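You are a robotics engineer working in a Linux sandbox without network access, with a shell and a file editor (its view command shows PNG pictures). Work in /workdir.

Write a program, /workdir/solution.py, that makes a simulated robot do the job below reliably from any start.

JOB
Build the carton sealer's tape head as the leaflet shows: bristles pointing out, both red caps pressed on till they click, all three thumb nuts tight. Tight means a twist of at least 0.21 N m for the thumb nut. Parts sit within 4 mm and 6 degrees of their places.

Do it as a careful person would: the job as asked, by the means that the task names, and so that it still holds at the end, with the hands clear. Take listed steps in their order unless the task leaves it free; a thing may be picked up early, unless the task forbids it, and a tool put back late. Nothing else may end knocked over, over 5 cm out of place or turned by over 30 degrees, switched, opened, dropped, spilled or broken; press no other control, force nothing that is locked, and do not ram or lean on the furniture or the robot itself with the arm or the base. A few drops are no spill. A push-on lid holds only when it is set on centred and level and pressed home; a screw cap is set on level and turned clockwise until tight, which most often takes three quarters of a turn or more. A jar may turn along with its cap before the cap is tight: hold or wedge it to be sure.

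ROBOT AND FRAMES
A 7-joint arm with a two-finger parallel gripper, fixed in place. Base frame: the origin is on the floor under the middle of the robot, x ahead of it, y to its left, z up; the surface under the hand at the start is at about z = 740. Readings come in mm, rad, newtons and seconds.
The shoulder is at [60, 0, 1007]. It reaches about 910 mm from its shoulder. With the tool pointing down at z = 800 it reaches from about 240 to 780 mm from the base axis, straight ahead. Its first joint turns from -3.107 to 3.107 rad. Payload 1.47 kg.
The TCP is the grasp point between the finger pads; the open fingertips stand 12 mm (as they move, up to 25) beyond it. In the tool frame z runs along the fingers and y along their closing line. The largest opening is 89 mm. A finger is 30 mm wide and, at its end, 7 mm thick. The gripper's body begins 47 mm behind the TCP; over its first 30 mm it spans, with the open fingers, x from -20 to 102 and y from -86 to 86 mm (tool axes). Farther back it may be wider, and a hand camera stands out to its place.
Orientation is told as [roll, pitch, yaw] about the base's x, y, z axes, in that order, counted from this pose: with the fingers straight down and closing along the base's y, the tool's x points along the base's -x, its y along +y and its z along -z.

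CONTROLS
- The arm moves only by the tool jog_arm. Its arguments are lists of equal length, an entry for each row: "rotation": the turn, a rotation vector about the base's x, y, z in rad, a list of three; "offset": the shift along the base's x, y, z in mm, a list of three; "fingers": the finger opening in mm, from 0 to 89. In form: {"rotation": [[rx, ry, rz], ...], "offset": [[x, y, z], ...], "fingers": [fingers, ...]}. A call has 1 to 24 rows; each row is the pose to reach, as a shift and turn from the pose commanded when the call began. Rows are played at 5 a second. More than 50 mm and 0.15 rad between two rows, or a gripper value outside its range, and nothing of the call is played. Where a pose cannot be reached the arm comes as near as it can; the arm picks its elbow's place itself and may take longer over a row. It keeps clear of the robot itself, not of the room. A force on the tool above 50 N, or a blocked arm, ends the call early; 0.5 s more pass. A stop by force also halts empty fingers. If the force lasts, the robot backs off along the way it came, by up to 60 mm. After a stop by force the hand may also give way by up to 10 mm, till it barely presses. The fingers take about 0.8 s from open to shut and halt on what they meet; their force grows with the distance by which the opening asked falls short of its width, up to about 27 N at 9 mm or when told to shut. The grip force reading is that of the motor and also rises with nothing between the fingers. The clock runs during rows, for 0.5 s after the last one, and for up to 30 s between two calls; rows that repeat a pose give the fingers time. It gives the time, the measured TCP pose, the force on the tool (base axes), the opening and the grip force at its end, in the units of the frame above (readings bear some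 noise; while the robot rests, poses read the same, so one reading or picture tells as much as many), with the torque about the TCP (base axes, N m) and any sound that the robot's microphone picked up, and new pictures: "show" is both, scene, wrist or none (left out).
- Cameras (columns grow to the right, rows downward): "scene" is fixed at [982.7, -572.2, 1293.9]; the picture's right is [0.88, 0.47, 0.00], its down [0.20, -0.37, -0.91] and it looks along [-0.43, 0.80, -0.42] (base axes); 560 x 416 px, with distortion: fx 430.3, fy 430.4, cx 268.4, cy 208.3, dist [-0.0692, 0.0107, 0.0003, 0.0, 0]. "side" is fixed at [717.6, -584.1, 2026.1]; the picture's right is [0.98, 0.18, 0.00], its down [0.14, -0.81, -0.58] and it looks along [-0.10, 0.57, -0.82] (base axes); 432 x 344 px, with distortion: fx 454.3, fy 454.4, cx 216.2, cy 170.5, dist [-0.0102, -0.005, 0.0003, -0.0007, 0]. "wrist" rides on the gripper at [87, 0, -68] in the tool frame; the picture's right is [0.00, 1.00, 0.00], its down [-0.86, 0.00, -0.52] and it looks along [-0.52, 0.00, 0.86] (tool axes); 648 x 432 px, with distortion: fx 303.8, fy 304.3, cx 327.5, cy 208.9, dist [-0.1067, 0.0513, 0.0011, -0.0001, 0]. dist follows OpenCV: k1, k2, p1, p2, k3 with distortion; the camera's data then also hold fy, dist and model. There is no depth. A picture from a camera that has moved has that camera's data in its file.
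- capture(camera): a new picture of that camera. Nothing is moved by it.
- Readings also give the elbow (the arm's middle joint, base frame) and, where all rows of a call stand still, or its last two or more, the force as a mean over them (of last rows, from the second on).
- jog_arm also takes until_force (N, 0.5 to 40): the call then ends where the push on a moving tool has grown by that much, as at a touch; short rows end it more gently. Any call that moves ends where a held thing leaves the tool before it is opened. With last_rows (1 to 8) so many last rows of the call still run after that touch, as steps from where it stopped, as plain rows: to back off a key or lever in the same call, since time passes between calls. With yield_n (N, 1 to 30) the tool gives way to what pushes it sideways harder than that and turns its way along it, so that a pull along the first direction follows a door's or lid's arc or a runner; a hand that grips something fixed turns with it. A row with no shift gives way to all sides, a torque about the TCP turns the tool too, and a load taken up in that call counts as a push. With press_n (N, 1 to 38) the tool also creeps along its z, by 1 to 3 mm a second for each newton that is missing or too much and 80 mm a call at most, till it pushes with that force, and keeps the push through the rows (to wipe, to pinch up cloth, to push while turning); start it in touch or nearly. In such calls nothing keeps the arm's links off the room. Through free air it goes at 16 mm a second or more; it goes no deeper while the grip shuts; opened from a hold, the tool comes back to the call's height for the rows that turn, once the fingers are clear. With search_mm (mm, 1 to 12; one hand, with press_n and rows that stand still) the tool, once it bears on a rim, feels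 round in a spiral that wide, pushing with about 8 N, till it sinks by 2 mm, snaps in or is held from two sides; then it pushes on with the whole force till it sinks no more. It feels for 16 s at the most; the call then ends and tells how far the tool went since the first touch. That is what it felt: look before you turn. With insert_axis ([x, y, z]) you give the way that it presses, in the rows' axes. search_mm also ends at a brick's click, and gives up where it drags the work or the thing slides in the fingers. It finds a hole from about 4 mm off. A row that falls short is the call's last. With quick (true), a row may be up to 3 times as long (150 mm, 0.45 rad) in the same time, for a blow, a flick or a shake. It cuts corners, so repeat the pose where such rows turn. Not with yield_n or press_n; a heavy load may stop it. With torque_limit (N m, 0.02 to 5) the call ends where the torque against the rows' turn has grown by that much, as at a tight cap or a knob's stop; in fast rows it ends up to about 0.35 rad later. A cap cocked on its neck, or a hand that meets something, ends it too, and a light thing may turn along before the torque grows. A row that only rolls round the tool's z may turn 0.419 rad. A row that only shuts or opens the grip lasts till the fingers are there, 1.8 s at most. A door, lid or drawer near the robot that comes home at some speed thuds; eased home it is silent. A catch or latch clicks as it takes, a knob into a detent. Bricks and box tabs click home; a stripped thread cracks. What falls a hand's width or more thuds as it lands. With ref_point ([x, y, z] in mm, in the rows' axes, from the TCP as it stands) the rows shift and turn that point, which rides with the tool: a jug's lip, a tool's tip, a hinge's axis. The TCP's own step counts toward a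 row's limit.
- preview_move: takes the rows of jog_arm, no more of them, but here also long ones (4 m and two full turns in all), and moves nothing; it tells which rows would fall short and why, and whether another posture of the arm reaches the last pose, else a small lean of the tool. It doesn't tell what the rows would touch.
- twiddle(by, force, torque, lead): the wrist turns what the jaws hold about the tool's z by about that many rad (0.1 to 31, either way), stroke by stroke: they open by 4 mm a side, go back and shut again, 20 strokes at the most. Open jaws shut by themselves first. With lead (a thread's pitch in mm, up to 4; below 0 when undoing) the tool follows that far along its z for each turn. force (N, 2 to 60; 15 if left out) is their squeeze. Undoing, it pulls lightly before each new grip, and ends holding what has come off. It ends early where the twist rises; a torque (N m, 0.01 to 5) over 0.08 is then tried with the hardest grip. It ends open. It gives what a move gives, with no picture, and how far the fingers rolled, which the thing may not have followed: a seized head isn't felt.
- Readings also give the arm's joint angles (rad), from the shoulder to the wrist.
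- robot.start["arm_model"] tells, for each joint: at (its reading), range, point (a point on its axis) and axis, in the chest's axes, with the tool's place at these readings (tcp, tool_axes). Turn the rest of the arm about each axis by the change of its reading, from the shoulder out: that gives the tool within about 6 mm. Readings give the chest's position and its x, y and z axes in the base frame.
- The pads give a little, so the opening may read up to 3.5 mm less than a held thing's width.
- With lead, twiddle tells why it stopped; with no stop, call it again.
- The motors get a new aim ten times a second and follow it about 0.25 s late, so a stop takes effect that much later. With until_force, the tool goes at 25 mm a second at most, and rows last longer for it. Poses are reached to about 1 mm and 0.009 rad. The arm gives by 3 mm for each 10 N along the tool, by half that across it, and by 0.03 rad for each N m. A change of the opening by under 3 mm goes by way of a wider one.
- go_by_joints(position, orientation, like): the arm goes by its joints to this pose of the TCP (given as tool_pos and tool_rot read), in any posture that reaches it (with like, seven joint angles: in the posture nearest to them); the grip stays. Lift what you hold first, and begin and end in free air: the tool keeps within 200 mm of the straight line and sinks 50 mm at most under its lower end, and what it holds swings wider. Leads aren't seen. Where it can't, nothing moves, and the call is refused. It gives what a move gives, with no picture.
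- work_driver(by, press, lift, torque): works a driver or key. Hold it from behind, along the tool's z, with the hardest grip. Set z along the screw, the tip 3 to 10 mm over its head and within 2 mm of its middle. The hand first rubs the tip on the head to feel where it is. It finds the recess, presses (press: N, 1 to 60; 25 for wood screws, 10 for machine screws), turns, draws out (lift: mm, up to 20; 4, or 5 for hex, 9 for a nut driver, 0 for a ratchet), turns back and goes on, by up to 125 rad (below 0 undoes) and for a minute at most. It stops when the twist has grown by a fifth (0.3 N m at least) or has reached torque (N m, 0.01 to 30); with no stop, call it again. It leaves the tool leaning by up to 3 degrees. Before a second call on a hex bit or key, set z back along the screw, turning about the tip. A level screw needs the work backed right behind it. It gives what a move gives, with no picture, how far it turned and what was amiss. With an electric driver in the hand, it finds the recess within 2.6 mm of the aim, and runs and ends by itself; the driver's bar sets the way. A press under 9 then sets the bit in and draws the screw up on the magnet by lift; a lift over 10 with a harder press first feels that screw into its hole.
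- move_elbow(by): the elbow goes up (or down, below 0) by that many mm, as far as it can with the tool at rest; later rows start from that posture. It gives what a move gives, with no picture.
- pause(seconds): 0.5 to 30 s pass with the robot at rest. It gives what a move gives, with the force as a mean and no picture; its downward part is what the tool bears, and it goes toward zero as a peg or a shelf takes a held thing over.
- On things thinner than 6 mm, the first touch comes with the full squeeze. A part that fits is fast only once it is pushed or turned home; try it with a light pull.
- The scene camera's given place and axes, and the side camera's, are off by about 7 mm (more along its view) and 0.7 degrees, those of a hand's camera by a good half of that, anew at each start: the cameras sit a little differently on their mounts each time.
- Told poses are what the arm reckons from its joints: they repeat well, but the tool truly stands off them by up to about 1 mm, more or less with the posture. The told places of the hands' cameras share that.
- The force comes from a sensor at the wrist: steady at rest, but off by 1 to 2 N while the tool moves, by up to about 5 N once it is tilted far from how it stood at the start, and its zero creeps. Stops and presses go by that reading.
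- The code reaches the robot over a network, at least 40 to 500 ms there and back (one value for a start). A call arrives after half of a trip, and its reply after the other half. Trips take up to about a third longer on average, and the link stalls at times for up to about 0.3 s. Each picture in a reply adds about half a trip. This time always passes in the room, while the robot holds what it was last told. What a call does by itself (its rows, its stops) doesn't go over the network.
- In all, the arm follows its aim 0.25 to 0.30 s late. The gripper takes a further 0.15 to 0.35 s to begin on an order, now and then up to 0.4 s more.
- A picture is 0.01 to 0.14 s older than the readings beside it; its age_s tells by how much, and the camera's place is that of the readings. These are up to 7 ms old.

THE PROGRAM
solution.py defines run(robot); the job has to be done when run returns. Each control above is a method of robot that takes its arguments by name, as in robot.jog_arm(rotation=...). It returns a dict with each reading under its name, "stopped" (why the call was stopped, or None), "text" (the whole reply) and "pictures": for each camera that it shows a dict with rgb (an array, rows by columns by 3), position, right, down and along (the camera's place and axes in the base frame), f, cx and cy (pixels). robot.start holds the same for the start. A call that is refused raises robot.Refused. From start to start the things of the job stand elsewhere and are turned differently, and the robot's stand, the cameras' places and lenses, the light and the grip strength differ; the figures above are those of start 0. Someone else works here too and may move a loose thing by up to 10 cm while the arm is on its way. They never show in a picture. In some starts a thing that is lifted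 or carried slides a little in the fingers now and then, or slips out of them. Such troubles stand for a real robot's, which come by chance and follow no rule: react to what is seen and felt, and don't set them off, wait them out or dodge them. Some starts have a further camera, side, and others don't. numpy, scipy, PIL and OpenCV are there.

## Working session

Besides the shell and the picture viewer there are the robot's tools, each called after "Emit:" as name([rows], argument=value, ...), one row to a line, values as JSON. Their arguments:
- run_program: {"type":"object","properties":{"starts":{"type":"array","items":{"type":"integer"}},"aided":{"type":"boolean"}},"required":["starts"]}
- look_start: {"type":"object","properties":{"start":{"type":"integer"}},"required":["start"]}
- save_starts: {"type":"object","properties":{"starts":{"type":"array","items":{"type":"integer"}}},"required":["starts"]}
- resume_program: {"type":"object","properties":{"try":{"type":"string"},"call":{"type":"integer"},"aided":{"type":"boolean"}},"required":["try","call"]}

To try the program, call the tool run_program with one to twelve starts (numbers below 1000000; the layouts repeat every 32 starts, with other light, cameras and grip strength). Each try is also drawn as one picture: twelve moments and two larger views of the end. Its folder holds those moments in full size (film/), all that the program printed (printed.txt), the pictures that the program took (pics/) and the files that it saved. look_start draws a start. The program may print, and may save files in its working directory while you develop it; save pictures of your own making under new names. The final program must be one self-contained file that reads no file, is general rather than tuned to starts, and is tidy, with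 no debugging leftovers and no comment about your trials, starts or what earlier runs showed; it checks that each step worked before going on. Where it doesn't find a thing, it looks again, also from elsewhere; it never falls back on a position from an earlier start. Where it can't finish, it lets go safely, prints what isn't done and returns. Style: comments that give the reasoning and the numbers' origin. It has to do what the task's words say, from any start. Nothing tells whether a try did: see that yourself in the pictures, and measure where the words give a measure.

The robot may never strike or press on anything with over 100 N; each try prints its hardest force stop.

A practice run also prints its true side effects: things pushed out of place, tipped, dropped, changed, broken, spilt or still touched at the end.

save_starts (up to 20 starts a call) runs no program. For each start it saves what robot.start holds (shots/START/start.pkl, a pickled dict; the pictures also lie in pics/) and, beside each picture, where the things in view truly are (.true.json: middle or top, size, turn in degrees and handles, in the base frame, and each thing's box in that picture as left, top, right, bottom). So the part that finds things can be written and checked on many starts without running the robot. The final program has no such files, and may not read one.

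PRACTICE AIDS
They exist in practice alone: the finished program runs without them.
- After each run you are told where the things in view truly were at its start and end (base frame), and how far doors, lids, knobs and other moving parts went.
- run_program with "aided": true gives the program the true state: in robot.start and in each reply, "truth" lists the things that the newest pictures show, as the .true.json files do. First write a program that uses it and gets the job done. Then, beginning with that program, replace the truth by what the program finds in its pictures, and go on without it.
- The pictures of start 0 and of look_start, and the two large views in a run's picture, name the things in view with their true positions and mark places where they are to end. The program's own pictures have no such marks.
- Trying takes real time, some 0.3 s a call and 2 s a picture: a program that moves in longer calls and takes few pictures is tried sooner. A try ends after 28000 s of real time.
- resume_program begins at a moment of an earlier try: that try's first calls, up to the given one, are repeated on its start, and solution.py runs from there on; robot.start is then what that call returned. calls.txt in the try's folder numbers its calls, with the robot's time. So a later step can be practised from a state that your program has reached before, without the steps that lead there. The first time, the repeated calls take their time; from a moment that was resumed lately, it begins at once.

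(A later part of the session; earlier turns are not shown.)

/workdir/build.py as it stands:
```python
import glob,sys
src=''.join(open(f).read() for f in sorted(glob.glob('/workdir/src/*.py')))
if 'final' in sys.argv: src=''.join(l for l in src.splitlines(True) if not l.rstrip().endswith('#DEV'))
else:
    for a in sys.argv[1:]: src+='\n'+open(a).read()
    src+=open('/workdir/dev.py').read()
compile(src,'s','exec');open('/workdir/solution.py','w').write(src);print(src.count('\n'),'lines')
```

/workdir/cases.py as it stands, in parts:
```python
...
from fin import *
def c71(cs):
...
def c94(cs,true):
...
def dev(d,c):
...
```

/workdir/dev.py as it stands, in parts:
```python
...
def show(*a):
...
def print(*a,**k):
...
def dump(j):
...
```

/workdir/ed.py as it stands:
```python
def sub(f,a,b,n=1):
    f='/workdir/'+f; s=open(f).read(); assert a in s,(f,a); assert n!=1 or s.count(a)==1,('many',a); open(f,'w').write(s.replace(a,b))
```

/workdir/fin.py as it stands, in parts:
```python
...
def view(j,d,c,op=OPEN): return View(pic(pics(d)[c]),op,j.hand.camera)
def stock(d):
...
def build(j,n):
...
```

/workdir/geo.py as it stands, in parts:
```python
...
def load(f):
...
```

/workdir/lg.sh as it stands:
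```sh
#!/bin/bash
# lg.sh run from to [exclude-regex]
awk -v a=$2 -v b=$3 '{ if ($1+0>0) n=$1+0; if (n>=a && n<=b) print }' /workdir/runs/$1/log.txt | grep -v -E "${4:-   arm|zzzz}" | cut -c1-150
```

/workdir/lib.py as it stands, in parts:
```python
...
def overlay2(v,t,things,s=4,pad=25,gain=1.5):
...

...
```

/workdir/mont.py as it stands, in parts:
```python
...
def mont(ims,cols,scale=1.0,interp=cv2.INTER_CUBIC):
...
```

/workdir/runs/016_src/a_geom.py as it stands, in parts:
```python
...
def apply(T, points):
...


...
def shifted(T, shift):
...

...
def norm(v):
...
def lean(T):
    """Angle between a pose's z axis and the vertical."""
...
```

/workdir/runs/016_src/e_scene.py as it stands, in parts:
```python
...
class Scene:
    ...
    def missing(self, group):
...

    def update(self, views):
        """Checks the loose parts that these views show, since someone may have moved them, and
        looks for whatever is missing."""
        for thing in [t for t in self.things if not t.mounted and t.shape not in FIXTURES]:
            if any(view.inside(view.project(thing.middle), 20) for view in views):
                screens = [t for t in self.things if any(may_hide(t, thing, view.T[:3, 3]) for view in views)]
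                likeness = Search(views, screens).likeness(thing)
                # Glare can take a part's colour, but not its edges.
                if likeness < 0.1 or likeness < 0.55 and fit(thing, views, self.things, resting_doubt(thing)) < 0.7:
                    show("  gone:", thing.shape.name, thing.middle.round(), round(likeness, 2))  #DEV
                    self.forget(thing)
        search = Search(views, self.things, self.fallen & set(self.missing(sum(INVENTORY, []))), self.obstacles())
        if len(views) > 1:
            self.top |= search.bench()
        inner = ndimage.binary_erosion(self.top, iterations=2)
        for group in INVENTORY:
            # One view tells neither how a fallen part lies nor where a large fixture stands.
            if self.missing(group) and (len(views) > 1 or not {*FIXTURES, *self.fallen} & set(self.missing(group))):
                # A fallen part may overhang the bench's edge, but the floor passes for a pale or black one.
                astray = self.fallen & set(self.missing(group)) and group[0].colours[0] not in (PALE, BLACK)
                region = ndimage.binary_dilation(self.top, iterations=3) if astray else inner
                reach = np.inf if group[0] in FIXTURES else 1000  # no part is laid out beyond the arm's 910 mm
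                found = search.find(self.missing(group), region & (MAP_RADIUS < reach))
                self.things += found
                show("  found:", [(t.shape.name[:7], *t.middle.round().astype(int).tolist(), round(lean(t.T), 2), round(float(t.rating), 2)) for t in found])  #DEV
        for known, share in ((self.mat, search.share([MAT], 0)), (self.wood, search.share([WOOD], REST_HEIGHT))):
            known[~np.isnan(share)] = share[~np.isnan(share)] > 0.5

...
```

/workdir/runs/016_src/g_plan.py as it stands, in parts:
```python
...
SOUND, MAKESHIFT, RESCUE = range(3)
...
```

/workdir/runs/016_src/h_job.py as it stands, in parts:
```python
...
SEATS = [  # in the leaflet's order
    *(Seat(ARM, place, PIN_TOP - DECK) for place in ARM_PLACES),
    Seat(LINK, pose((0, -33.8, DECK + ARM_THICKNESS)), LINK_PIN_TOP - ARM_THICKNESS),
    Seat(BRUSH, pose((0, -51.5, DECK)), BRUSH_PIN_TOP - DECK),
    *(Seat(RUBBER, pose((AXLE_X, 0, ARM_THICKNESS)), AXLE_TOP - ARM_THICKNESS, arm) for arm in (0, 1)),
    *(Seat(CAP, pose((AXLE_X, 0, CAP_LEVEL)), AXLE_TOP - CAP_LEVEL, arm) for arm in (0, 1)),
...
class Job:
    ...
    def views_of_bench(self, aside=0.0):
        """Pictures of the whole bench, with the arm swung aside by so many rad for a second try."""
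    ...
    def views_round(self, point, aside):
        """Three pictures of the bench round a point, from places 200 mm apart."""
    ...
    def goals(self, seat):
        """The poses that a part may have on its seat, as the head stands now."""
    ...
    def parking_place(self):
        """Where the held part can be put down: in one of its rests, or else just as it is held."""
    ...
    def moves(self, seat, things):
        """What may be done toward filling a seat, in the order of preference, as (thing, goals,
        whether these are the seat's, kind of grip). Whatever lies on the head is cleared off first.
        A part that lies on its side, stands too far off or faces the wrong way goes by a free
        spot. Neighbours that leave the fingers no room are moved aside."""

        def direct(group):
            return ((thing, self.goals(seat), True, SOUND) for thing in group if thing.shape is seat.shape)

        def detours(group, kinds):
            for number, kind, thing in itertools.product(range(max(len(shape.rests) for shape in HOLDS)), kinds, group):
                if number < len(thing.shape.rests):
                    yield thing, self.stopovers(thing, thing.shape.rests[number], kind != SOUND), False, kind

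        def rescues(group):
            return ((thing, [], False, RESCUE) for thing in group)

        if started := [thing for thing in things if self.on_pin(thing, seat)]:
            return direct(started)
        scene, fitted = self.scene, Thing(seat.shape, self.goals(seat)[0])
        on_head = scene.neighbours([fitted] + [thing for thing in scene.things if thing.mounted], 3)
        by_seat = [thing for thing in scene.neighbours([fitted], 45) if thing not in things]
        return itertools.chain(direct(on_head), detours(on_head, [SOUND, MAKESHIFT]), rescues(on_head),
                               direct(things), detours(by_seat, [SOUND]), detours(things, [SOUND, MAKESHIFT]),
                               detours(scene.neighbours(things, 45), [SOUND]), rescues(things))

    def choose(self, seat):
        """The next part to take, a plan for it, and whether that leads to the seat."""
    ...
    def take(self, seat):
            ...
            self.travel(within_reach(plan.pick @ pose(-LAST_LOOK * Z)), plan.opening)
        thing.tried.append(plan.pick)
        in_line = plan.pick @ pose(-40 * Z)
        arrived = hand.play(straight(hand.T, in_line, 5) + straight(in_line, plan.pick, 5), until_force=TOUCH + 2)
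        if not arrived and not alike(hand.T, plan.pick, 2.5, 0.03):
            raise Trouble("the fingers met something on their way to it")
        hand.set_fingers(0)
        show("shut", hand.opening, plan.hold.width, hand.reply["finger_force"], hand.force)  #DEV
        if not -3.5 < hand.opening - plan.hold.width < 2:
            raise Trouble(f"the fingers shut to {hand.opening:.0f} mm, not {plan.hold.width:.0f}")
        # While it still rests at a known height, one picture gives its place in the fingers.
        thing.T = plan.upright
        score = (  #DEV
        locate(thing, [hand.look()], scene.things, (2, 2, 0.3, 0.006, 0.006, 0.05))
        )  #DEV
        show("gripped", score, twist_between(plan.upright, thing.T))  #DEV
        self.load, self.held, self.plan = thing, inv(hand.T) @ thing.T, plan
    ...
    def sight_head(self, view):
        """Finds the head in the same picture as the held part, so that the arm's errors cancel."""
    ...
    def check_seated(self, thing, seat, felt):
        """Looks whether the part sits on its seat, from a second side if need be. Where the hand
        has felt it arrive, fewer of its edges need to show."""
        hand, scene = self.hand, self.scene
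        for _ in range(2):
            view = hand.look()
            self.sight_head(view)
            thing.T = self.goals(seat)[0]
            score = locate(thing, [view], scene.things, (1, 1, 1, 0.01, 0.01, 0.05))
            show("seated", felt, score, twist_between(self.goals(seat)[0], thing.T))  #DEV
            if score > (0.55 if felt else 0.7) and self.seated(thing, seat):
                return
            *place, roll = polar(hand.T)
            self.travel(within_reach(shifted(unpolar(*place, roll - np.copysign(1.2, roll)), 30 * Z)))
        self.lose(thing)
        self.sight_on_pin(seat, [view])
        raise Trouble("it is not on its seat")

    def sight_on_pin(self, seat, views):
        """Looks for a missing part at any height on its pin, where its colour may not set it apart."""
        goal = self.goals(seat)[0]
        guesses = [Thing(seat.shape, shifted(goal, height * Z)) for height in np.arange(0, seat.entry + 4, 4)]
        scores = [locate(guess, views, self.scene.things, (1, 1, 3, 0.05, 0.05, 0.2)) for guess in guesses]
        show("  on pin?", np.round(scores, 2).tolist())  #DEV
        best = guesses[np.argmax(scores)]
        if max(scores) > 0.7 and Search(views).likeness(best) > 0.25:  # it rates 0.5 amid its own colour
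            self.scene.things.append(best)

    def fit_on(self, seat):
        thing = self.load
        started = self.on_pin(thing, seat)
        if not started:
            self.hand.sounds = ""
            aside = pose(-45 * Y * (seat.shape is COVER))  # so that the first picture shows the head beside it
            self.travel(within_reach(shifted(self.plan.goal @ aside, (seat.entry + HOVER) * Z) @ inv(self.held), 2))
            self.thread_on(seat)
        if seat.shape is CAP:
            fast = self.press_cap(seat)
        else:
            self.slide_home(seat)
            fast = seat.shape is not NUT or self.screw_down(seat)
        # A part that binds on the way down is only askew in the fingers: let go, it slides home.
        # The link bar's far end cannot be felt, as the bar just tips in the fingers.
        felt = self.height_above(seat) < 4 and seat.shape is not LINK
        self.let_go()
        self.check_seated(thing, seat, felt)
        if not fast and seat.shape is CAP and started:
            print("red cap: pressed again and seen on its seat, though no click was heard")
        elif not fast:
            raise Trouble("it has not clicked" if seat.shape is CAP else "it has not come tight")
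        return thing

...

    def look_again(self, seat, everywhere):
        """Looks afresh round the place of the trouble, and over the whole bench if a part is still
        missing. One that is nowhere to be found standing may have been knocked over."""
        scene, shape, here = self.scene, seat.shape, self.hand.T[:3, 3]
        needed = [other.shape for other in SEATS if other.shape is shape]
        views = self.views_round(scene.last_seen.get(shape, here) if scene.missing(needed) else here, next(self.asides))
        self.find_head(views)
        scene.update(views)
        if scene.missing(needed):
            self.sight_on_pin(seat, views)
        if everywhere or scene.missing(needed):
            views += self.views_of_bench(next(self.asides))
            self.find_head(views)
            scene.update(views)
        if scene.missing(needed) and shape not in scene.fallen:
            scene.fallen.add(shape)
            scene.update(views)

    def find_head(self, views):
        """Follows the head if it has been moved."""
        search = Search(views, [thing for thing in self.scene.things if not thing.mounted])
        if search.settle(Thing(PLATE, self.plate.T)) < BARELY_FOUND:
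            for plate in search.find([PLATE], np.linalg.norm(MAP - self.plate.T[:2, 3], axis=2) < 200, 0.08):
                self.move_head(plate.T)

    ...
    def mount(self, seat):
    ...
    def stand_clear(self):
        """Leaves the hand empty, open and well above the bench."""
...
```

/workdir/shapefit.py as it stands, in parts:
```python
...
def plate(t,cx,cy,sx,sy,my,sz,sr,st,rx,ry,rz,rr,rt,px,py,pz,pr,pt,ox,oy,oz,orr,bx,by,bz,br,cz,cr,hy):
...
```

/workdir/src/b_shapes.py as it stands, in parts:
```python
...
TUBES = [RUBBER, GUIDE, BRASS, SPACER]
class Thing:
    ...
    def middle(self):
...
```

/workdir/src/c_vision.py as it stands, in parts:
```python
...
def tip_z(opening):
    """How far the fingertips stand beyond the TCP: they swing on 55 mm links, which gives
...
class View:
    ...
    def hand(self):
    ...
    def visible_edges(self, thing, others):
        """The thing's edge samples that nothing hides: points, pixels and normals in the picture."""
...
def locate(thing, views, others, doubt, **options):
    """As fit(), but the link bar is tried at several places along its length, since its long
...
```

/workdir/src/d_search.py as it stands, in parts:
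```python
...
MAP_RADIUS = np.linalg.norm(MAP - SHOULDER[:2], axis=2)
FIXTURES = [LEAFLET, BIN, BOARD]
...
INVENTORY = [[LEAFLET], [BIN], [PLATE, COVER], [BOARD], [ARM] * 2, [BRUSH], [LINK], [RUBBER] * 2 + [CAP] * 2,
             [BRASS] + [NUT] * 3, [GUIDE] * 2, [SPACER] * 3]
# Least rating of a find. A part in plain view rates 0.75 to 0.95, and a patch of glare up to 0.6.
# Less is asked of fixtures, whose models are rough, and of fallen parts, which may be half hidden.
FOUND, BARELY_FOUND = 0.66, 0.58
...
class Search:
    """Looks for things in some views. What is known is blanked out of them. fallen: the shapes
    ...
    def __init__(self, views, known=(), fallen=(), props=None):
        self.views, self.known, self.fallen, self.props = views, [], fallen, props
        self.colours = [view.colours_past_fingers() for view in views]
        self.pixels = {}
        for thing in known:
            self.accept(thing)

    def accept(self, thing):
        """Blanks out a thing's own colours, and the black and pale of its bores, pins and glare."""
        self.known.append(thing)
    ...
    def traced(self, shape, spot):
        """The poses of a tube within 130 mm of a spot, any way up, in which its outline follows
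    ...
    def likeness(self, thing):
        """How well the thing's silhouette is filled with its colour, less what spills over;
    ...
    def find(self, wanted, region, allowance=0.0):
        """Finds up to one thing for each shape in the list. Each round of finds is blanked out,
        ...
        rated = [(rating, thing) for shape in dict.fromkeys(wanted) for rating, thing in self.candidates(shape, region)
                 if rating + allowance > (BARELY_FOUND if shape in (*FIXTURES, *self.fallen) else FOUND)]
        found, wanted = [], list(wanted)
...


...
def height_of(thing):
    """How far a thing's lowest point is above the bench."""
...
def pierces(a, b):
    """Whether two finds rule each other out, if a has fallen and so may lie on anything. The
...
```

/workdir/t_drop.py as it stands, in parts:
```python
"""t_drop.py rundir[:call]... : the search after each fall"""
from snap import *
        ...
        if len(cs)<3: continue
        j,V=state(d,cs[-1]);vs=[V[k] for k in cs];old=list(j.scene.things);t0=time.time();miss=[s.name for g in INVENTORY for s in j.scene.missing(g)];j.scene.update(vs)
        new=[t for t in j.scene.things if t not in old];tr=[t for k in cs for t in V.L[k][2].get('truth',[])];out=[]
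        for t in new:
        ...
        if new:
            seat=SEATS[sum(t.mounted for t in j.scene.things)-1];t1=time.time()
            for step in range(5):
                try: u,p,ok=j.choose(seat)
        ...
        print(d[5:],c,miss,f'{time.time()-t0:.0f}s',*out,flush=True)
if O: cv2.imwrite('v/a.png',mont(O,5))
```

```bash
cd /workdir && export OMP_NUM_THREADS=1 OPENBLAS_NUM_THREADS=1
python3 - <<'E'
from ed import sub
s=open('src/h_job.py').read()
a=s.index('    def sight_on_pin(self');b=s.index('    def fit_on(self')
s=s[:a]+'''    def sight_by_edges(self, seat, views):
        """Looks for a missing part where its colour may not set it apart: at any height on its pin,
        and a tube also any way up round the place where it fell."""
        scene, shape, goal = self.scene, seat.shape, self.goals(seat)[0]
        poses = [shifted(goal, height * Z) for height in np.arange(0, seat.entry + 4, 4)]
        if shape in TUBES and shape in scene.fallen and len(views) > 1:
            poses += Search(views, scene.things).traced(shape, scene.last_seen.get(shape, goal[:3, 3])[:2])
        rated = []
        for guess in (Thing(shape, T) for T in poses):
            scores = [locate(guess, views, scene.things, (1, 1, 3, 0.05, 0.05, 0.2)) for _ in range(2)]
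            # A likeness of 0.5 is all that a part gets amid its own colour.
            if scores[-1] > 0.7 and Search(views).likeness(guess) > 0.25:
                rated += [(scores[-1], guess)] * (not any(pierces(guess, thing) for thing in scene.things))
        show("  by edges", sorted((round(float(s), 2), *t.middle.round().tolist()) for s, t in rated)[-1:])  #DEV
        if rated:
            scene.things.append(max(rated, key=lambda pair: pair[0])[1])
            scene.things[-1].rating = -max(s for s, _ in rated)  #DEV

'''+s[b:]
s=s.replace('self.sight_on_pin(seat, [view])','self.sight_by_edges(seat, [view])')
open('src/h_job.py','w').write(s)
sub('src/h_job.py','''        scene.update(views)
        if scene.missing(needed):
            self.sight_on_pin(seat, views)
''','''        if scene.missing(needed):
            self.sight_by_edges(seat, views)
        scene.update(views)
''')
sub('src/h_job.py','if not -3.5 < hand.opening - plan.hold.width < 2:','if abs(hand.opening - plan.hold.width) > 3.5:')
sub('src/h_job.py','''        return itertools.chain(direct(on_head), detours(on_head, [SOUND, MAKESHIFT]), rescues(on_head),
''','''        return itertools.chain(direct(on_head if len(on_head) == 1 else []),
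                               detours(on_head, [SOUND, MAKESHIFT]), rescues(on_head),
''')
sub('t_drop.py',"j.scene.update(vs)\n","seat=SEATS[log.split(f'{c} TROUBLE')[0].count(' == ')-1];j.scene.last_seen[seat.shape]=np.array([l[2]['tool_pos'] for l in V.L[:c+1] if isinstance(l[2],dict) and 'tool_pos' in l[2]][-1]);seat.shape.name in miss and j.sight_by_edges(seat,vs);j.scene.update(vs)\n")
sub('t_drop.py',"        if new:\n            seat=SEATS[sum(t.mounted for t in j.scene.things)-1];t1","        if new and os.environ.get('PLAN'):\n            t1")
sub('t_drop.py',"'v/a.png'","os.environ.get('OUT','v/a.png')")
E
(OUT=/tmp/b.png python3 t_drop.py runs/013_start15 runs/013_start10 runs/013_start11 runs/013_start7 > /tmp/o1 2>&1 &); OUT=/tmp/a.png timeout 570 python3 t_drop.py runs/013_start9 runs/013_start6 > /tmp/o2 2>&1; cat /tmp/o1 /tmp/o2 | cut -c1-200
```

```text
013_start15 58 ['swing arm'] 45s swing arm 0.92 lean 0 h 8.0 err (1.9, 0)
013_start15 125 ['orange roller'] 10s orange roller -0.98 lean 180 h 9.0 err (0.8, 0)
013_start15 158 ['orange roller'] 9s orange roller -0.98 lean 91 h -1.5 err (2.5, 90)
013_start15 205 ['red cap'] 12s red cap 0.94 lean 0 h 0.0 err (1.2, 0)
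013_start15 240 ['red cap'] 1s red cap -0.84 lean 1 h 69.3 err (1.3, 0)
013_start15 482 ['red cap', 'white roller'] 11s white roller -0.91 lean 91 h -0.4 err (0.8, 90)
013_start15 561 ['red cap', 'black spacer'] 21s black spacer -0.93 lean 90 h -0.0 err (0.9, 90)
013_start15 578 ['red cap', 'black spacer'] 15s black spacer -0.91 lean 89 h -0.9 err (1.0, 90)
013_start15 611 ['red cap', 'black spacer'] 22s black spacer -0.89 lean 89 h -0.0 err (0.6, 90)
013_start15 651 ['red cap', 'black spacer'] 16s black spacer -0.92 lean 89 h -1.0 err (1.3, 90)
013_start15 682 ['red cap', 'black spacer'] 27s black spacer 0.83 lean 90 h -0.6 err (1.3, 90)
013_start15 728 ['cover plate', 'red cap'] 37s cover plate 0.93 lean 20 h -1.1 err (1.4, 20)
013_start10 44 ['swing arm'] 36s swing arm 0.88 lean 100 h 0.0 err (1.4, 100)
013_start9 43 ['swing arm'] 37s swing arm 0.87 lean 21 h 8.8 err (1.2, 21)
013_start9 82 ['swing arm'] 38s swing arm 0.93 lean 0 h 8.0 err (2.2, 0)
013_start9 114 ['link bar'] 53s link bar 0.87 lean 0 h 16.0 err (0.7, 0)
013_start9 148 ['tape brush'] 33s tape brush 0.93 lean 90 h -0.9 err (0.9, 90)
013_start9 209 ['orange roller'] 9s orange roller -0.99 lean 180 h 8.8 err (0.9, 0)
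013_start9 241 ['red cap'] 14s red cap 0.98 lean 0 h 8.0 err (1.7, 0)
013_start9 273 ['red cap'] 13s red cap 0.92 lean 0 h 0.0 err (1.4, 0)
013_start9 305 ['white roller'] 8s white roller -0.92 lean 83 h -3.4 err (1.4, 90)
013_start9 337 ['white roller'] 8s white roller -0.93 lean 95 h 15.8 err (1.5, 94)
013_start6 56 ['swing arm'] 43s swing arm 0.88 lean 6 h 0.8 err (0.7, 6)
013_start6 108 ['tape brush'] 39s tape brush 0.92 lean 100 h 0.3 err (0.7, 80)
```

```bash
cd /workdir && export OMP_NUM_THREADS=1 OPENBLAS_NUM_THREADS=1; tail -n +14 /tmp/o1 | cut -c1-200; pkill -f t_drop.py
python3 - <<'E'
from ed import sub
s=open('src/h_job.py').read()
a=s.index('    def look_again(self');b=s.index('    def find_head(self')
s=s[:a]+'''    def look_again(self, seat, everywhere):
        """Looks afresh round the place of the trouble, and over the whole bench if a part is still
        missing. One that is nowhere to be found may have been knocked over, or be half hidden."""
        scene, shape, here = self.scene, seat.shape, self.hand.T[:3, 3]
        needed = [other.shape for other in SEATS if other.shape is shape]

        def study(views):
            self.find_head(views)
            scene.update(views)
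            if scene.missing(needed):
                self.sight_by_edges(seat, views)

        views = self.views_round(scene.last_seen.get(shape, here) if scene.missing(needed) else here, next(self.asides))
        study(views)
        if everywhere or scene.missing(needed):
            views += self.views_of_bench(next(self.asides))
            study(views)
        if scene.missing(needed):
            scene.fallen.add(shape)
            scene.update(views, FOUND - BARELY_FOUND)

'''+s[b:]
open('src/h_job.py','w').write(s)
sub('src/h_job.py','''        and a tube also any way up round the place where it fell."""''','''        and a tube also any way up, on the head or round the place where it went missing."""''')
sub('src/h_job.py','''        if shape in TUBES and shape in scene.fallen and len(views) > 1:
            poses += Search(views, scene.things).traced(shape, scene.last_seen.get(shape, goal[:3, 3])[:2])
''','''        if shape in TUBES and len(views) > 1:
            for place in (self.plate.middle, scene.last_seen.get(shape, goal[:3, 3])):
                poses += Search(views, scene.things).traced(shape, place[:2])
''')
sub('src/h_job.py','''            scores = [locate(guess, views, scene.things, (1, 1, 3, 0.05, 0.05, 0.2)) for _ in range(2)]
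            # A likeness of 0.5 is all that a part gets amid its own colour.
            if scores[-1] > 0.7 and Search(views).likeness(guess) > 0.25:
                rated += [(scores[-1], guess)] * (not any(pierces(guess, thing) for thing in scene.things))
''','''            for _ in range(2):  # the second fit is no longer drawn toward the guess
                score = locate(guess, views, scene.things, (1, 1, 3, 0.05, 0.05, 0.2))
            if score > 0.7 and not any(pierces(guess, thing) for thing in scene.things):
                if Search(views).likeness(guess) > 0.25:  # it rates 0.5 amid its own colour
                    rated.append((score, guess))
''')
sub('src/e_scene.py','def update(self, views):','def update(self, views, allowance=0.0):')
sub('src/e_scene.py','region & (MAP_RADIUS < reach))','region & (MAP_RADIUS < reach), allowance)')
sub('src/d_search.py','(BARELY_FOUND if shape in (*FIXTURES, *self.fallen) else FOUND)]','(BARELY_FOUND if shape in FIXTURES else FOUND)]')
sub('src/d_search.py','and of fallen parts, which may be half hidden.','and of a part that may be half hidden.')
E
grep -n "found = search.find" -B8 -A4 src/e_scene.py
cat > /tmp/t.py <<'E'
import sys;sys.path.insert(0,'/workdir')
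from cases import *
lib._OUT[0]=open('/dev/null','w')
C=[lambda:c71((271,273,275)),lambda:c94((62,64,66),(593,-77,761)),lambda:c94((118,120,122),(593,-77,761)),lambda:dev('runs/013_start9',337),lambda:dev('runs/013_start15',240)]
for mk in [C[int(a)] for a in sys.argv[1:]]:
    j,vs,seat,tr=mk();S=j.scene;old=list(S.things);j.views_round=lambda *a:list(vs);j.views_of_bench=lambda *a:print('SURVEY') or [];t0=time.time()
    j.look_again(seat,False);print(f'{time.time()-t0:.0f}s',[(t.shape.name,round(float(t.rating),2),round(norm(t.middle-tr),1),round(lean(t.T),2)) for t in S.things if t not in old],flush=True)
    for step in range(5):
        t0=time.time()
        try: u,p,ok=j.choose(seat)
        except Trouble as e: print('  FAIL',e);break
        sp=apply(p.held,p.hold.spot)
        if p.goal is None: j.load,j.held,j.plan=u,p.held,p;p.goal=j.parking_place();j.load=None
        print(f"  {time.time()-t0:.0f}s {u.shape.name} {u.middle.round()} k{p.kind} {'SEAT' if ok else 'lean%.0f'%np.degrees(lean(p.goal))} t{np.degrees(np.pi-lean(p.pick)):.0f}/{np.degrees(np.pi-lean(p.put)):.0f} {tuple(p.hold.spot)} w{p.hold.width:.0f} a{sp[0]:.0f} d{tip_z(p.hold.width)-sp[2]:.1f}",flush=True)
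        if ok: break
        u.T=p.goal;u.T=shifted(u.T,-height_of(u)*Z);j.hand.T=p.put
E
(python3 /tmp/t.py 0 3 4 > /tmp/o1 2>&1 &); timeout 570 python3 /tmp/t.py 1 2; cat /tmp/o1
```

```text
013_start11 58 ['swing arm'] 38s swing arm 0.86 lean 53 h 8.8 err (1.4, 53)
48-        inner = ndimage.binary_erosion(self.top, iterations=2)
49-        for group in INVENTORY:
50-            # One view tells neither how a fallen part lies nor where a large fixture stands.
51-            if self.missing(group) and (len(views) > 1 or not {*FIXTURES, *self.fallen} & set(self.missing(group))):
52-                # A fallen part may overhang the bench's edge, but the floor passes for a pale or black one.
53-                astray = self.fallen & set(self.missing(group)) and group[0].colours[0] not in (PALE, BLACK)
54-                region = ndimage.binary_dilation(self.top, iterations=3) if astray else inner
55-                reach = np.inf if group[0] in FIXTURES else 1000  # no part is laid out beyond the arm's 910 mm
56:                found = search.find(self.missing(group), region & (MAP_RADIUS < reach), allowance)
57-                self.things += found
58-                show("  found:", [(t.shape.name[:7], *t.middle.round().astype(int).tolist(), round(lean(t.T), 2), round(float(t.rating), 2)) for t in found])  #DEV
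59-        for known, share in ((self.mat, search.share([MAT], 0)), (self.wood, search.share([WOOD], REST_HEIGHT))):
60-            known[~np.isnan(share)] = share[~np.isnan(share)] > 0.5
37s [('swing arm', 0.84, 1.9, 1.59)]
  41s swing arm [593. -78. 760.] k2 lean91 t5/5 (0, 0, 55) w22 a-11 d4.0
  6s swing arm [ 339. -249.  774.] k0 SEAT t0/0 (0, 0, 48) w22 a-0 d12.0
48s [('swing arm', 0.81, 97.1, 0.02), ('swing arm', 0.67, 2.9, 1.59)]
  26s swing arm [568.  11. 794.] k0 lean0 t1/0 (0, 0, 48) w22 a0 d12.0
  38s swing arm [595. -77. 760.] k2 lean91 t18/18 (0, 0, 55) w22 a-11 d4.0
  4s swing arm [ 460. -256.  774.] k0 SEAT t0/0 (0, 0, 48) w22 a0 d12.0
28s [('thumb nut', 0.96, 226.6, 0.0), ('white roller', -0.85, 1.4, 0.01)]
  64s white roller [577. -37. 775.] k1 lean0 t1/0 (0, 0, 42) w22 a-8 d12.0
  10s white roller [ 376. -292.  767.] k0 SEAT t0/0 (0, 0, 42) w22 a0 d12.0
39s [('white roller', -0.93, 1.5, 1.65)]
  31s white roller [549. -96. 769.] k1 lean90 t7/0 (0, 0, np.float64(26.725)) w53 a8 d6.0
  9s white roller [ 408. -352.  751.] k0 lean0 t25/65 (0, 0, 42) w22 a8 d7.7
  9s white roller [ 408. -352.  767.] k0 SEAT t0/0 (0, 0, 42) w22 a0 d12.0
1s [('red cap', -0.84, 1.3, 0.02)]
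```

```bash
cd /workdir && export OMP_NUM_THREADS=1 OPENBLAS_NUM_THREADS=1; tail -n 3 /tmp/o1; pkill -f /tmp/t.py
python3 - <<'E'
from ed import sub
sub('src/d_search.py','''                self.accept(thing)
        self.rated''','''                self.accept(thing)
                if thing.shape in self.fallen:  # it has drawn the search away from any other
                    break
        self.rated''')
E
cat > mkres.py <<'E'
"""mkres(j, first, last): writes res.py (python3 build.py res.py), which goes on from that state at seat first"""
from cases import *
import base64,zlib
def mkres(j,first,last):
    st=dump(j);st['last']={s.name:p for s,p in j.scene.last_seen.items()};b=base64.b64encode(zlib.compress(pickle.dumps(st))).decode()
    open('/workdir/res.py','w').write(f'''
def run(robot):
    import base64,zlib,pickle
    st=pickle.loads(zlib.decompress(base64.b64decode("{b}")));SH={{s.name:s for g in INVENTORY for s in g}}
    j=Job(robot);S=j.scene
    for n,T,m in st['things']: S.things.append(Thing(SH[n],T));S.things[-1].mounted=m
    S.fallen={{SH[n] for n in st['fallen']}};S.last_seen={{SH[n]:p for n,p in st['last'].items()}};S.top,S.mat,S.wood=np.unpackbits(st['maps'])[:3*S.top.size].reshape(3,*S.top.shape)>0
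    j.plate,j.arms=S.things[st['plate']],[S.things[i] for i in st['arms']];j.hand.camera.__dict__.update(st['cam'])
    j.look_again(SEATS[{first}],False)
    for seat in SEATS[{first}:{last}]:
        show("==", seat.shape.name, round(j.hand.reply["time"]));j.mount(seat)
    j.stand_clear()
''')
E
python3 - <<'E'
from mkres import *
mkres(c94((46,48,50),None)[0],0,2)
E
python3 build.py res.py; python3 -c "
import pickle;L=pickle.load(open('/workdir/runs/015_start76/log.pkl','rb'));print([list(l[2]) for l in L if l[0]=='capture'][0])"
```

```text
  9s white roller [ 408. -352.  767.] k0 SEAT t0/0 (0, 0, 42) w22 a0 d12.0
1s [('red cap', -0.84, 1.3, 0.02)]
  12s red cap [ 485. -221.  818.] k0 SEAT t1/0 (0, 0, 8) w18 a0 d5.0
2089 lines
['stopped', 'text', 'taken', 'pictures']
```

```bash
cd /workdir && export OMP_NUM_THREADS=1 OPENBLAS_NUM_THREADS=1
python3 - <<'E'
from ed import sub
sub('mkres.py',"    j=Job(robot);S=j.scene\n","    robot.start=dict(robot.pause(seconds=.5),pictures=robot.capture(camera='wrist')['pictures']);j=Job(robot);S=j.scene\n")
from mkres import *
mkres(c94((46,48,50),None)[0],0,2)
E
python3 build.py res.py
```

```text
2089 lines
```

Emit:
resume_program(try="016_start94", call=45)

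```text
start 94: the program ran to its end; ended at 545 s after 112 calls; force stops 0; side effects: none; picture: runs/017_start94/film.png
truly, at the start (base frame, mm): tape head side plate middle [579.0, -61.0, 784.0], turned -102.0 degrees; black spacer middle [332.0, 185.0, 771.0], turned 73.0 degrees; black spacer middle [553.0, 307.0, 771.0], turned -18.0 degrees; black spacer middle [554.0, 378.0, 771.0], turned 52.0 degrees; white guide roller middle [672.0, 248.0, 767.0], turned -130.0 degrees; white guide roller middle [305.0, 337.0, 767.0], turned -60.0 degrees; knurled brass roller middle [318.0, 120.0, 767.0], turned 132.0 degrees; yellow swing arm middle [338.0, -249.0, 775.0], turned -87.0 degrees; orange rubber roller middle [603.0, 177.0, 765.0], turned -88.0 degrees; yellow swing arm middle [450.0, -260.0, 775.0], turned 13.0 degrees; orange rubber roller middle [612.0, 260.0, 765.0], turned -8.0 degrees; black link bar middle [314.0, -50.0, 759.0], turned -90.0 degrees; blue tape brush middle [333.0, -435.0, 770.0], turned 109.0 degrees; cover plate middle [526.0, -453.0, 773.0], turned 3.0 degrees; red retaining cap middle [723.0, 206.0, 748.0], turned 173.0 degrees; red retaining cap middle [546.0, 224.0, 748.0], turned 22.0 degrees
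truly, at the end (base frame, mm): tape head side plate middle [579.0, -61.0, 784.0], turned -102.0 degrees; black spacer middle [332.0, 185.0, 771.0], turned 73.0 degrees; black spacer middle [553.0, 307.0, 771.0], turned -18.0 degrees; black spacer middle [554.0, 378.0, 771.0], turned 52.0 degrees; white guide roller middle [672.0, 248.0, 767.0], turned -130.0 degrees; white guide roller middle [305.0, 337.0, 767.0], turned -60.0 degrees; knurled brass roller middle [318.0, 120.0, 767.0], turned 132.0 degrees; yellow swing arm middle [567.0, 11.0, 784.0], turned 133.0 degrees; orange rubber roller middle [603.0, 177.0, 765.0], turned -88.0 degrees; yellow swing arm middle [540.0, -123.0, 784.0], turned -156.0 degrees; orange rubber roller middle [612.0, 260.0, 765.0], turned -8.0 degrees; black link bar middle [314.0, -50.0, 759.0], turned -90.0 degrees; blue tape brush middle [333.0, -435.0, 770.0], turned 109.0 degrees; cover plate middle [526.0, -453.0, 773.0], turned 3.0 degrees; red retaining cap middle [723.0, 206.0, 748.0], turned 173.0 degrees; red retaining cap middle [546.0, 224.0, 748.0], turned 22.0 degrees
swing arm: stopped in row 8: the held thing left the tool; the commanded pose is now the measured one
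swing arm: it slipped out of the fingers
calls 113 time 545.2 cpu 299
```

```bash
cd /workdir && ./lg.sh 017_start94 0 200 "   arm|plate" | head -70; python3 - <<'E'
import pickle,numpy as np
np.set_printoptions(precision=2,suppress=True,linewidth=170)
L=pickle.load(open('/workdir/runs/017_start94/log.pkl','rb'))
for i,l in enumerate(L):
    if isinstance(l[2],dict) and 'left the tool' in str(l[2].get('stopped')):
        for k in (i-4,i-2): print(k,L[k][0],L[k][2].get('ft_force'),L[k][2].get('wrist_torque'),L[k][2].get('opening'),L[k][2].get('tool_pos'))
        print(i,np.c_[l[1]['offset'],l[1]['rotation']][:10],l[2]['text'][:600])
E
```

```text
  8   found: [('swing a', 600, -77, 760, 1.59, 0.84)]
  8 == swing arm 148
 10 close look True [-1.4 -0.1 0.0 0 -0 -5]
 10 plan swing  2 False [-0.2 577.3 779.7 0 -0 320] [-0.2 577.3 779.7 0 -0 320] 30 1.31 1.31
 12 shut 22.10 22 28.00 [0.6 -1.8 2.4]
 13 gripped 0.87 [-0.3 -0.6 0.4 3 -3 -8]
 15   held 0.90 [-0.1 -0.0 -0.0 -1 1 -0]
 16 TROUBLE [-0.3 554.5 898.0 4 1 167] 224.40
>> swing arm: stopped in row 8: the held thing left the tool; the commanded pose is now the measured one
 24   found: [('swing a', 596, -79, 760, 1.59, 0.83)]
 26 close look True [-1.2 0.0 0.0 0 -0 -2]
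 26 plan swing  2 False [-0.2 576.0 779.7 0 -0 380] [-0.2 576.0 779.7 0 -0 380] 30 0.62 1.40
 28 shut 22.10 22 27.50 [0.6 -2.3 2.5]
 29 gripped 0.88 [-0.2 -0.3 0.4 0 -1 -4]
 31   held 0.87 [0.0 -0.0 -0.1 -1 -1 -1]
 33   held 0.90 [0.1 -0.0 -0.1 1 0 1]
 35 set down [0 0 -0.5 0 0 -0] 
 39 close look True [-0.2 -0.1 -0.0 0 0 -0]
 39 plan swing  0 True [-0.6 344.2 800.6 0 0 785] [-0.0 539.2 808.6 -0 0 -2234] 40 30.00 9.19
 41 shut 22.10 22 27.60 [0.1 -0.4 0.1]
 42 gripped 0.93 [0.0 0.0 -0.2 -2 2 1]
 46   held 0.49 [0.1 -0.1 0.1 1 -2 8]
 46   SLID 0.92 [1.1 -0.0 0.9 -4 37 62]
 46  error [1.5 0.9 -14.6 27 -30 67]
 48   held 0.93 [0.0 -0.1 -0.1 0 -1 -0]
 48  error [-0.6 0.4 -0.2 -2 3 -3]
 49 entry True -5.00 [-0.1 -0.6 -1.0]
 50 down -1.50 [0.5 -1.3 2.1] 
 53 seated True 0.94 [-0.5 0.0 0.4 3 -1 -17]
 53 == swing arm 360
 55 close look True [-0.0 0.1 -0.0 0 0 0]
 55 plan thumb  0 False [-0.2 403.4 770.8 0 0 -262] [1.0 582.4 770.8 -0 0 66] 47.20 26.49 30.00
 57 shut 29.20 29.20 27.70 [0 -0.5 -0.1]
 58 gripped 0.96 [-0.2 -0.2 0.1 -1 1 -0]
 61   held 0.22 [0.0 0.0 0.0 -0 -0 0]
 61   SLID 1.00 [0.2 0.0 3.7 -0 26 0]
 63 set down [0 0 -0.5 0 -0 0] 
 68 close look True [0.8 -1.5 -0.1 -0 0 -0]
 68 plan swing  0 False [-0.7 472.2 769.8 158 407 -371] [-0.7 410.8 787.0 -120 -1147 -104] 40 7.59 26.97
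 70 shut 22.10 22 27.50 [0.1 -0.7 -0.1]
 71 gripped 0.84 [-1.0 0.7 -0.5 -9 0 -2]
 74   held 0.94 [0.2 -0.0 0.2 3 -1 -0]
 76 set down [0.0 0.0 -0.5 0 -0 0] 
 82 close look True [0.4 -0.5 -0.0 -0 0 5]
 82 plan swing  0 True [-0.7 429.8 800.5 -0 0 -0] [-0.2 532.1 809.0 -4 -1 2272] 40 30.00 9.24
 84 shut 22.10 22 28.40 [0 -0.3 0.3]
 85 gripped 0.94 [-0.2 0.4 -0.3 -0 0 -1]
 86 TROUBLE [-0.7 429.9 828.9 3 -2 -6] 471.40
>> swing arm: it slipped out of the fingers
 94   found: [('swing a', 426, -241, 774, 0.0, 0.9)]
 96 close look True [-0.2 -0.2 -0.0 -0 0 1]
 96 plan swing  0 True [-0.7 427.7 800.5 -0 -0 -262] [-0.2 532.1 809.0 -4 -1 2104] 40 30.00 9.22
 98 shut 22.10 22 28.00 [-0.1 -0.6 0.4]
 99 gripped 0.93 [-0.7 0.1 -0.3 -0 3 -0]
103   held 0.93 [-0.2 -0.1 0.1 0 1 0]
103  error [-0.1 -0.4 -15.7 0 2 1]
105   held 0.93 [-0.1 -0.0 0.1 1 0 1]
105  error [-0.0 -0.2 0.2 0 2 2]
106 entry True -5.00 [0.2 -0.8 -1.2]
107 down -1.50 [-2.4 0 3.3] 
110 seated True 0.95 [0.3 -0.2 0.1 -1 1 7]
>> calls 113 time 545.2 cpu 299
12 jog_arm [0.6, -1.8, 2.4] [-0.08, 0.06, 0.05] 22.1 [623.9, -120.9, 780.6]
14 jog_arm [0.1, -0.5, -1.3] [0.02, -0.03, 0.0] 22.1 [624.0, -119.1, 806.9]
16 [[   0.      0.     12.91    0.      0.      0.  ]
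 [   0.      0.     45.17    0.      0.      0.  ]
 [   0.      0.     77.43    0.      0.      0.  ]
 [   0.      0.     90.34    0.      0.      0.  ]
 [  -7.07  -11.09   90.34   -0.      0.     -0.05]
 [ -25.66  -37.7    90.34   -0.      0.     -0.18]
 [ -45.46  -62.71   90.34   -0.      0.     -0.31]
 [ -66.37  -86.06   90.34   -0.      0.     -0.44]
 [ -88.25 -107.69   90.34   -0.      0.     -0.57]
 [-110.99 -127.58   90.34   -0.      0.     -0.7 ]] time: 224.4
tool_pos: [589.4, -164.9, 898.0]
tool_rot: [-0.004, 0.0, 3.007]
ft_force: [1.2, -0.1, -0.6]
wrist_torque: [0.05, 0.16, -0.02]
opening: 0.0
finger_force: 20.4
joint angles: [-0.063, 0.358, -0.271, 1.794, 0.115, 1.005, -0.246]
elbow: [208.9, -24.1, 1263.9]
joints allow a turn about the tool's z of: [3.84, -2.967]
chest position: [-0.1, -0.1, 1006.9]
chest axes: [[1.0, -0.0004, 0.0001], [0.0004, 1.0, -0.0001], [-0.0001, 0.0001, 1.0]]
stopped in row 8: the held thing left the tool; the commanded pose is now the measured one
```

```bash
cd /workdir && export OMP_NUM_THREADS=1 OPENBLAS_NUM_THREADS=1
sed -n 335,420p runs/016_start108/calls.txt | awk '{printf "%s %s %s;",$1,$2,substr($4,1,1)}'; echo; sed -n 290,335p runs/016_start108/calls.txt | awk '{printf "%s %s %s;",$1,$2,substr($4,1,1)}'; echo;  sed -n 120,175p runs/016_start74/calls.txt | awk '{printf "%s %s %s;",$1,$2,substr($4,1,1)}'; echo; sed -n 135,190p runs/016_start80/calls.txt | awk '{printf "%s %s %s;",$1,$2,substr($4,1,1)}'
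cat > /tmp/t.py <<'E'
import sys;sys.path.insert(0,'/workdir')
from cases import *
d='runs/016_start83';j=stock(d);build(j,18);O=[]
for c in (384,404):
    v=view(j,d,c,37);print(len(v.visible_edges(j.plate,j.scene.things)[0]))
    try: j.sight_head(v)
    except Trouble as e: print(e)
    O.append(cv2.resize(overlay2(v,j.plate,j.scene.things,s=2,pad=400,gain=1),(648,432),interpolation=cv2.INTER_AREA))
cv2.imwrite('/tmp/a.png',mont(O,2))
E
python3 /tmp/t.py
```

```text
335 1235.8 t;336 1237.6 j;337 1239.2 j;338 1240.6 j;339 1241.8 j;340 1243.0 j;341 1244.2 j;342 1245.4 j;343 1246.6 j;344 1248.0 j;345 1287.8 t;346 1289.3 j;347 1290.9 j;348 1292.1 j;349 1293.3 j;350 1294.5 j;351 1295.7 j;352 1296.9 j;353 1298.1 j;354 1299.5 j;355 1301.1 j;356 1301.3 c;357 1303.3 j;358 1305.4 j;359 1305.7 c;360 1307.9 j;361 1308.2 c;362 1310.4 j;363 1310.7 c;364 1320.7 j;365 1321.0 c;366 1327.0 j;367 1331.0 j;368 1332.9 j;369 1333.2 c;370 1334.8 j;371 1382.9 t;372 1384.6 j;373 1386.0 j;374 1387.2 j;375 1388.6 j;376 1390.2 j;377 1390.5 c;378 1397.2 j;379 1397.5 c;380 1404.9 j;381 1406.5 j;382 1406.8 c;383 1408.6 j;384 1413.5 j;385 1414.9 j;386 1416.5 j;387 1418.8 j;388 1419.1 c;389 1421.4 j;390 1421.7 c;391 1423.7 j;392 1424.0 c;393 1446.9 j;394 1447.1 c;395 1453.1 j;396 1455.2 j;397 1455.5 c;398 1457.3 j;399 1461.4 j;400 1461.7 c;401 1463.4 j;402 1463.7 c;403 1466.3 j;404 1468.1 j;405 1534.0 t;406 1535.7 j;407 1599.0 t;408 1600.6 j;409 1636.2 t;410 1637.7 j;411 1639.1 j;412 1640.3 j;413 1642.0 j;414 1643.5 j;415 1643.8 c;416 1645.5 j;417 1647.2 j;
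290 819.8 j;291 820.1 c;292 821.8 j;293 822.1 c;294 824.7 j;295 826.5 j;296 889.9 t;297 891.5 j;298 952.6 t;299 953.8 j;300 989.0 t;301 990.4 j;302 992.2 j;303 993.4 j;304 994.8 j;305 996.4 j;306 996.7 c;307 1003.9 j;308 1004.2 c;309 1012.3 j;310 1014.5 j;311 1014.7 c;312 1016.5 j;313 1020.8 j;314 1021.0 c;315 1022.8 j;316 1023.0 c;317 1026.5 j;318 1027.7 j;319 1092.3 t;320 1093.8 j;321 1155.9 t;322 1157.3 j;323 1217.5 t;324 1219.3 j;325 1221.3 t;326 1222.9 j;327 1224.5 j;328 1225.7 j;329 1226.9 j;330 1228.1 j;331 1229.3 j;332 1230.5 j;333 1231.7 j;334 1234.1 j;335 1235.8 t;
120 337.2 j;121 337.3 c;122 338.9 j;123 342.6 j;124 342.6 c;125 344.3 j;126 344.4 c;127 346.9 j;128 350.3 j;129 351.6 j;130 353.1 j;131 353.2 c;132 358.7 j;133 358.7 c;134 364.9 j;135 366.4 j;136 366.5 c;137 368.0 j;138 372.5 j;139 372.6 c;140 374.2 j;141 374.3 c;142 376.9 j;143 378.7 j;144 380.4 j;145 381.9 j;146 382.0 c;147 388.1 j;148 388.2 c;149 394.7 j;150 396.2 j;151 397.4 j;152 398.9 j;153 400.8 j;154 400.9 c;155 403.0 j;156 403.1 c;157 404.9 j;158 405.0 c;159 409.9 j;160 411.6 g;161 413.9 j;162 414.0 c;163 420.5 j;164 422.0 j;165 422.1 c;166 423.6 j;167 427.6 j;168 427.7 c;169 429.3 j;170 429.4 c;171 432.0 j;172 433.9 j;173 436.0 j;174 437.5 j;175 437.6 c;
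135 363.0 j;136 363.2 c;137 365.7 j;138 369.2 j;139 370.9 j;140 372.3 j;141 372.5 c;142 378.7 j;143 378.9 c;144 385.1 j;145 386.6 j;146 386.7 c;147 388.3 j;148 394.9 j;149 396.0 j;150 396.1 c;151 397.7 j;152 397.8 c;153 400.0 j;154 400.1 c;155 403.5 j;156 405.4 j;157 407.1 j;158 408.6 j;159 408.7 c;160 414.8 j;161 415.0 c;162 421.1 j;163 422.7 j;164 424.0 j;165 425.5 j;166 428.0 j;167 428.2 c;168 430.3 j;169 430.4 c;170 432.4 j;171 432.5 c;172 436.8 j;173 438.8 g;174 441.7 j;175 441.8 c;176 447.9 j;177 449.4 j;178 449.5 c;179 451.1 j;180 456.3 j;181 456.5 c;182 458.1 j;183 458.2 c;184 460.9 j;185 462.7 j;186 464.0 j;187 465.5 j;188 465.6 c;189 471.4 j;190 471.5 c;0
37
  0   plate 0.97 [-0.2 -0.2 -0.0 -0 0 -1]
```

View /tmp/a.png

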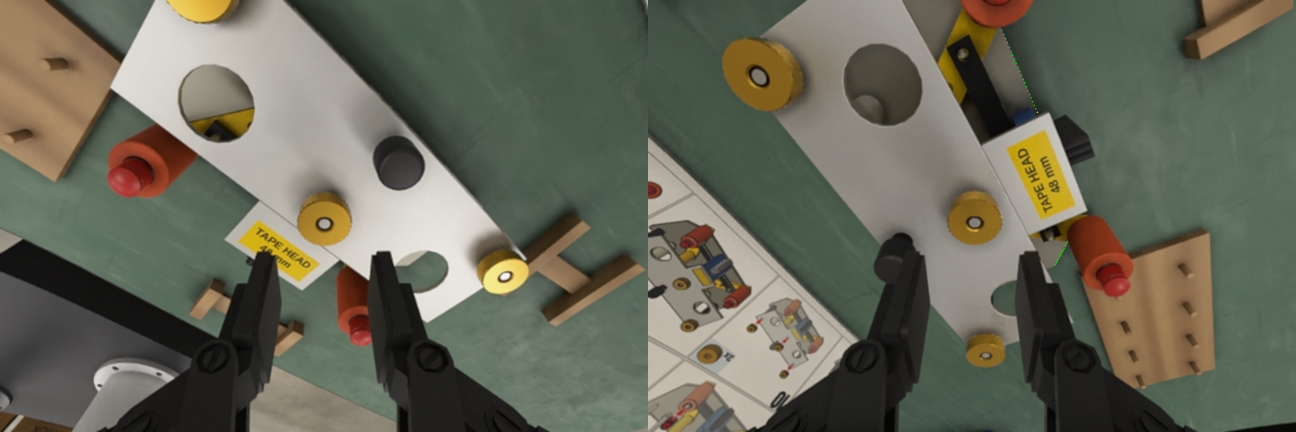

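```bash
cd /workdir && cat > solution.py <<'E'
def run(robot):
    def brief(r): print({k:r.get(k) for k in ('tool_pos','tool_rot','ft_force','wrist_torque','opening','fingers rolled','stopped')})
    brief(robot.start)
    robot.capture(camera='wrist')
    r=robot.twiddle(by=31,lead=1.25,torque=0.3);brief(r)
    robot.capture(camera='wrist')
    r=robot.jog_arm(offset=[[0,0,30]],rotation=[[0,0,0]],fingers=[45]);brief(r)
    robot.capture(camera='wrist')
E
```

```text
(no output)
```

Emit:
resume_program(try="016_start108", call=324)

```text
start 108: the program ran to its end; ended at 1224 s after 5 calls; force stops 0; side effects: none; picture: runs/018_start108/film.png
truly, at the start (base frame, mm): tape head side plate middle [573.0, 343.0, 784.0], turned 45.0 degrees; black spacer middle [434.0, 649.0, 771.0], turned 35.0 degrees; black spacer middle [437.0, 461.0, 771.0], turned -37.0 degrees; black spacer middle [255.0, 472.0, 780.0], turned -132.0 degrees; white guide roller middle [486.0, 478.0, 767.0], turned 130.0 degrees; white guide roller middle [367.0, 563.0, 767.0], turned -64.0 degrees; knurled brass roller middle [452.0, 137.0, 767.0], turned 102.0 degrees; yellow swing arm middle [548.0, 63.0, 775.0], turned -58.0 degrees; orange rubber roller middle [184.0, 687.0, 765.0], turned 117.0 degrees; yellow swing arm middle [687.0, 319.0, 775.0], turned -137.0 degrees; orange rubber roller middle [301.0, 727.0, 765.0], turned -75.0 degrees; black link bar middle [357.0, 254.0, 759.0], turned -44.0 degrees; blue tape brush middle [645.0, 189.0, 770.0], turned -30.0 degrees; cover plate middle [803.0, 59.0, 756.0], turned 9.0 degrees; red retaining cap middle [90.0, 483.0, 748.0], turned 37.0 degrees; red retaining cap middle [541.0, 459.0, 748.0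], turned -89.0 degrees
truly, at the end (base frame, mm): tape head side plate middle [572.0, 343.0, 784.0], turned 45.0 degrees; black spacer middle [574.0, 340.0, 780.0], turned -21.0 degrees; black spacer middle [463.0, 296.0, 780.0], turned -7.0 degrees; black spacer middle [617.0, 453.0, 780.0], turned -123.0 degrees; white guide roller middle [492.0, 320.0, 782.0], turned 119.0 degrees; white guide roller middle [593.0, 423.0, 782.0], turned -41.0 degrees; knurled brass roller middle [543.0, 372.0, 782.0], turned 15.0 degrees; yellow swing arm middle [638.0, 373.0, 784.0], turned -9.0 degrees; orange rubber roller middle [682.0, 366.0, 782.0], turned -52.0 degrees; yellow swing arm middle [543.0, 276.0, 784.0], turned -79.0 degrees; orange rubber roller middle [552.0, 232.0, 782.0], turned -31.0 degrees; black link bar middle [596.0, 320.0, 760.0], turned 46.0 degrees; blue tape brush middle [616.0, 300.0, 779.0], turned 45.0 degrees; cover plate middle [572.0, 343.0, 827.0], turned 45.0 degrees; red retaining cap middle [683.0, 366.0, 816.0], turned 26.0 degrees; red retaining cap middle [552.0, 232.0, 816.0], turned -77.0 degrees
{'tool_pos': [617.9, 450.3, 848.8], 'tool_rot': [-0.005, 0.042, 1.988], 'ft_force': [0.4, -0.4, -0.8], 'wrist_torque': [0.07, 0.04, 0.01], 'opening': 37.6, 'fingers rolled': None, 'stopped': None}
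{'tool_pos': [619.0, 450.8, 849.6], 'tool_rot': [-0.01, 0.04, 1.986], 'ft_force': [8.0, 5.0, -0.8], 'wrist_torque': [0.15, -0.05, 0.01], 'opening': 29.2, 'fingers rolled': 0.0, 'stopped': 'the wrist has no room to roll'}
{'tool_pos': [616.6, 449.2, 858.4], 'tool_rot': [-0.004, 0.044, 1.988], 'ft_force': [0.3, -0.5, -0.8], 'wrist_torque': [0.08, 0.04, 0.01], 'opening': 45.2, 'fingers rolled': None, 'stopped': None}
```

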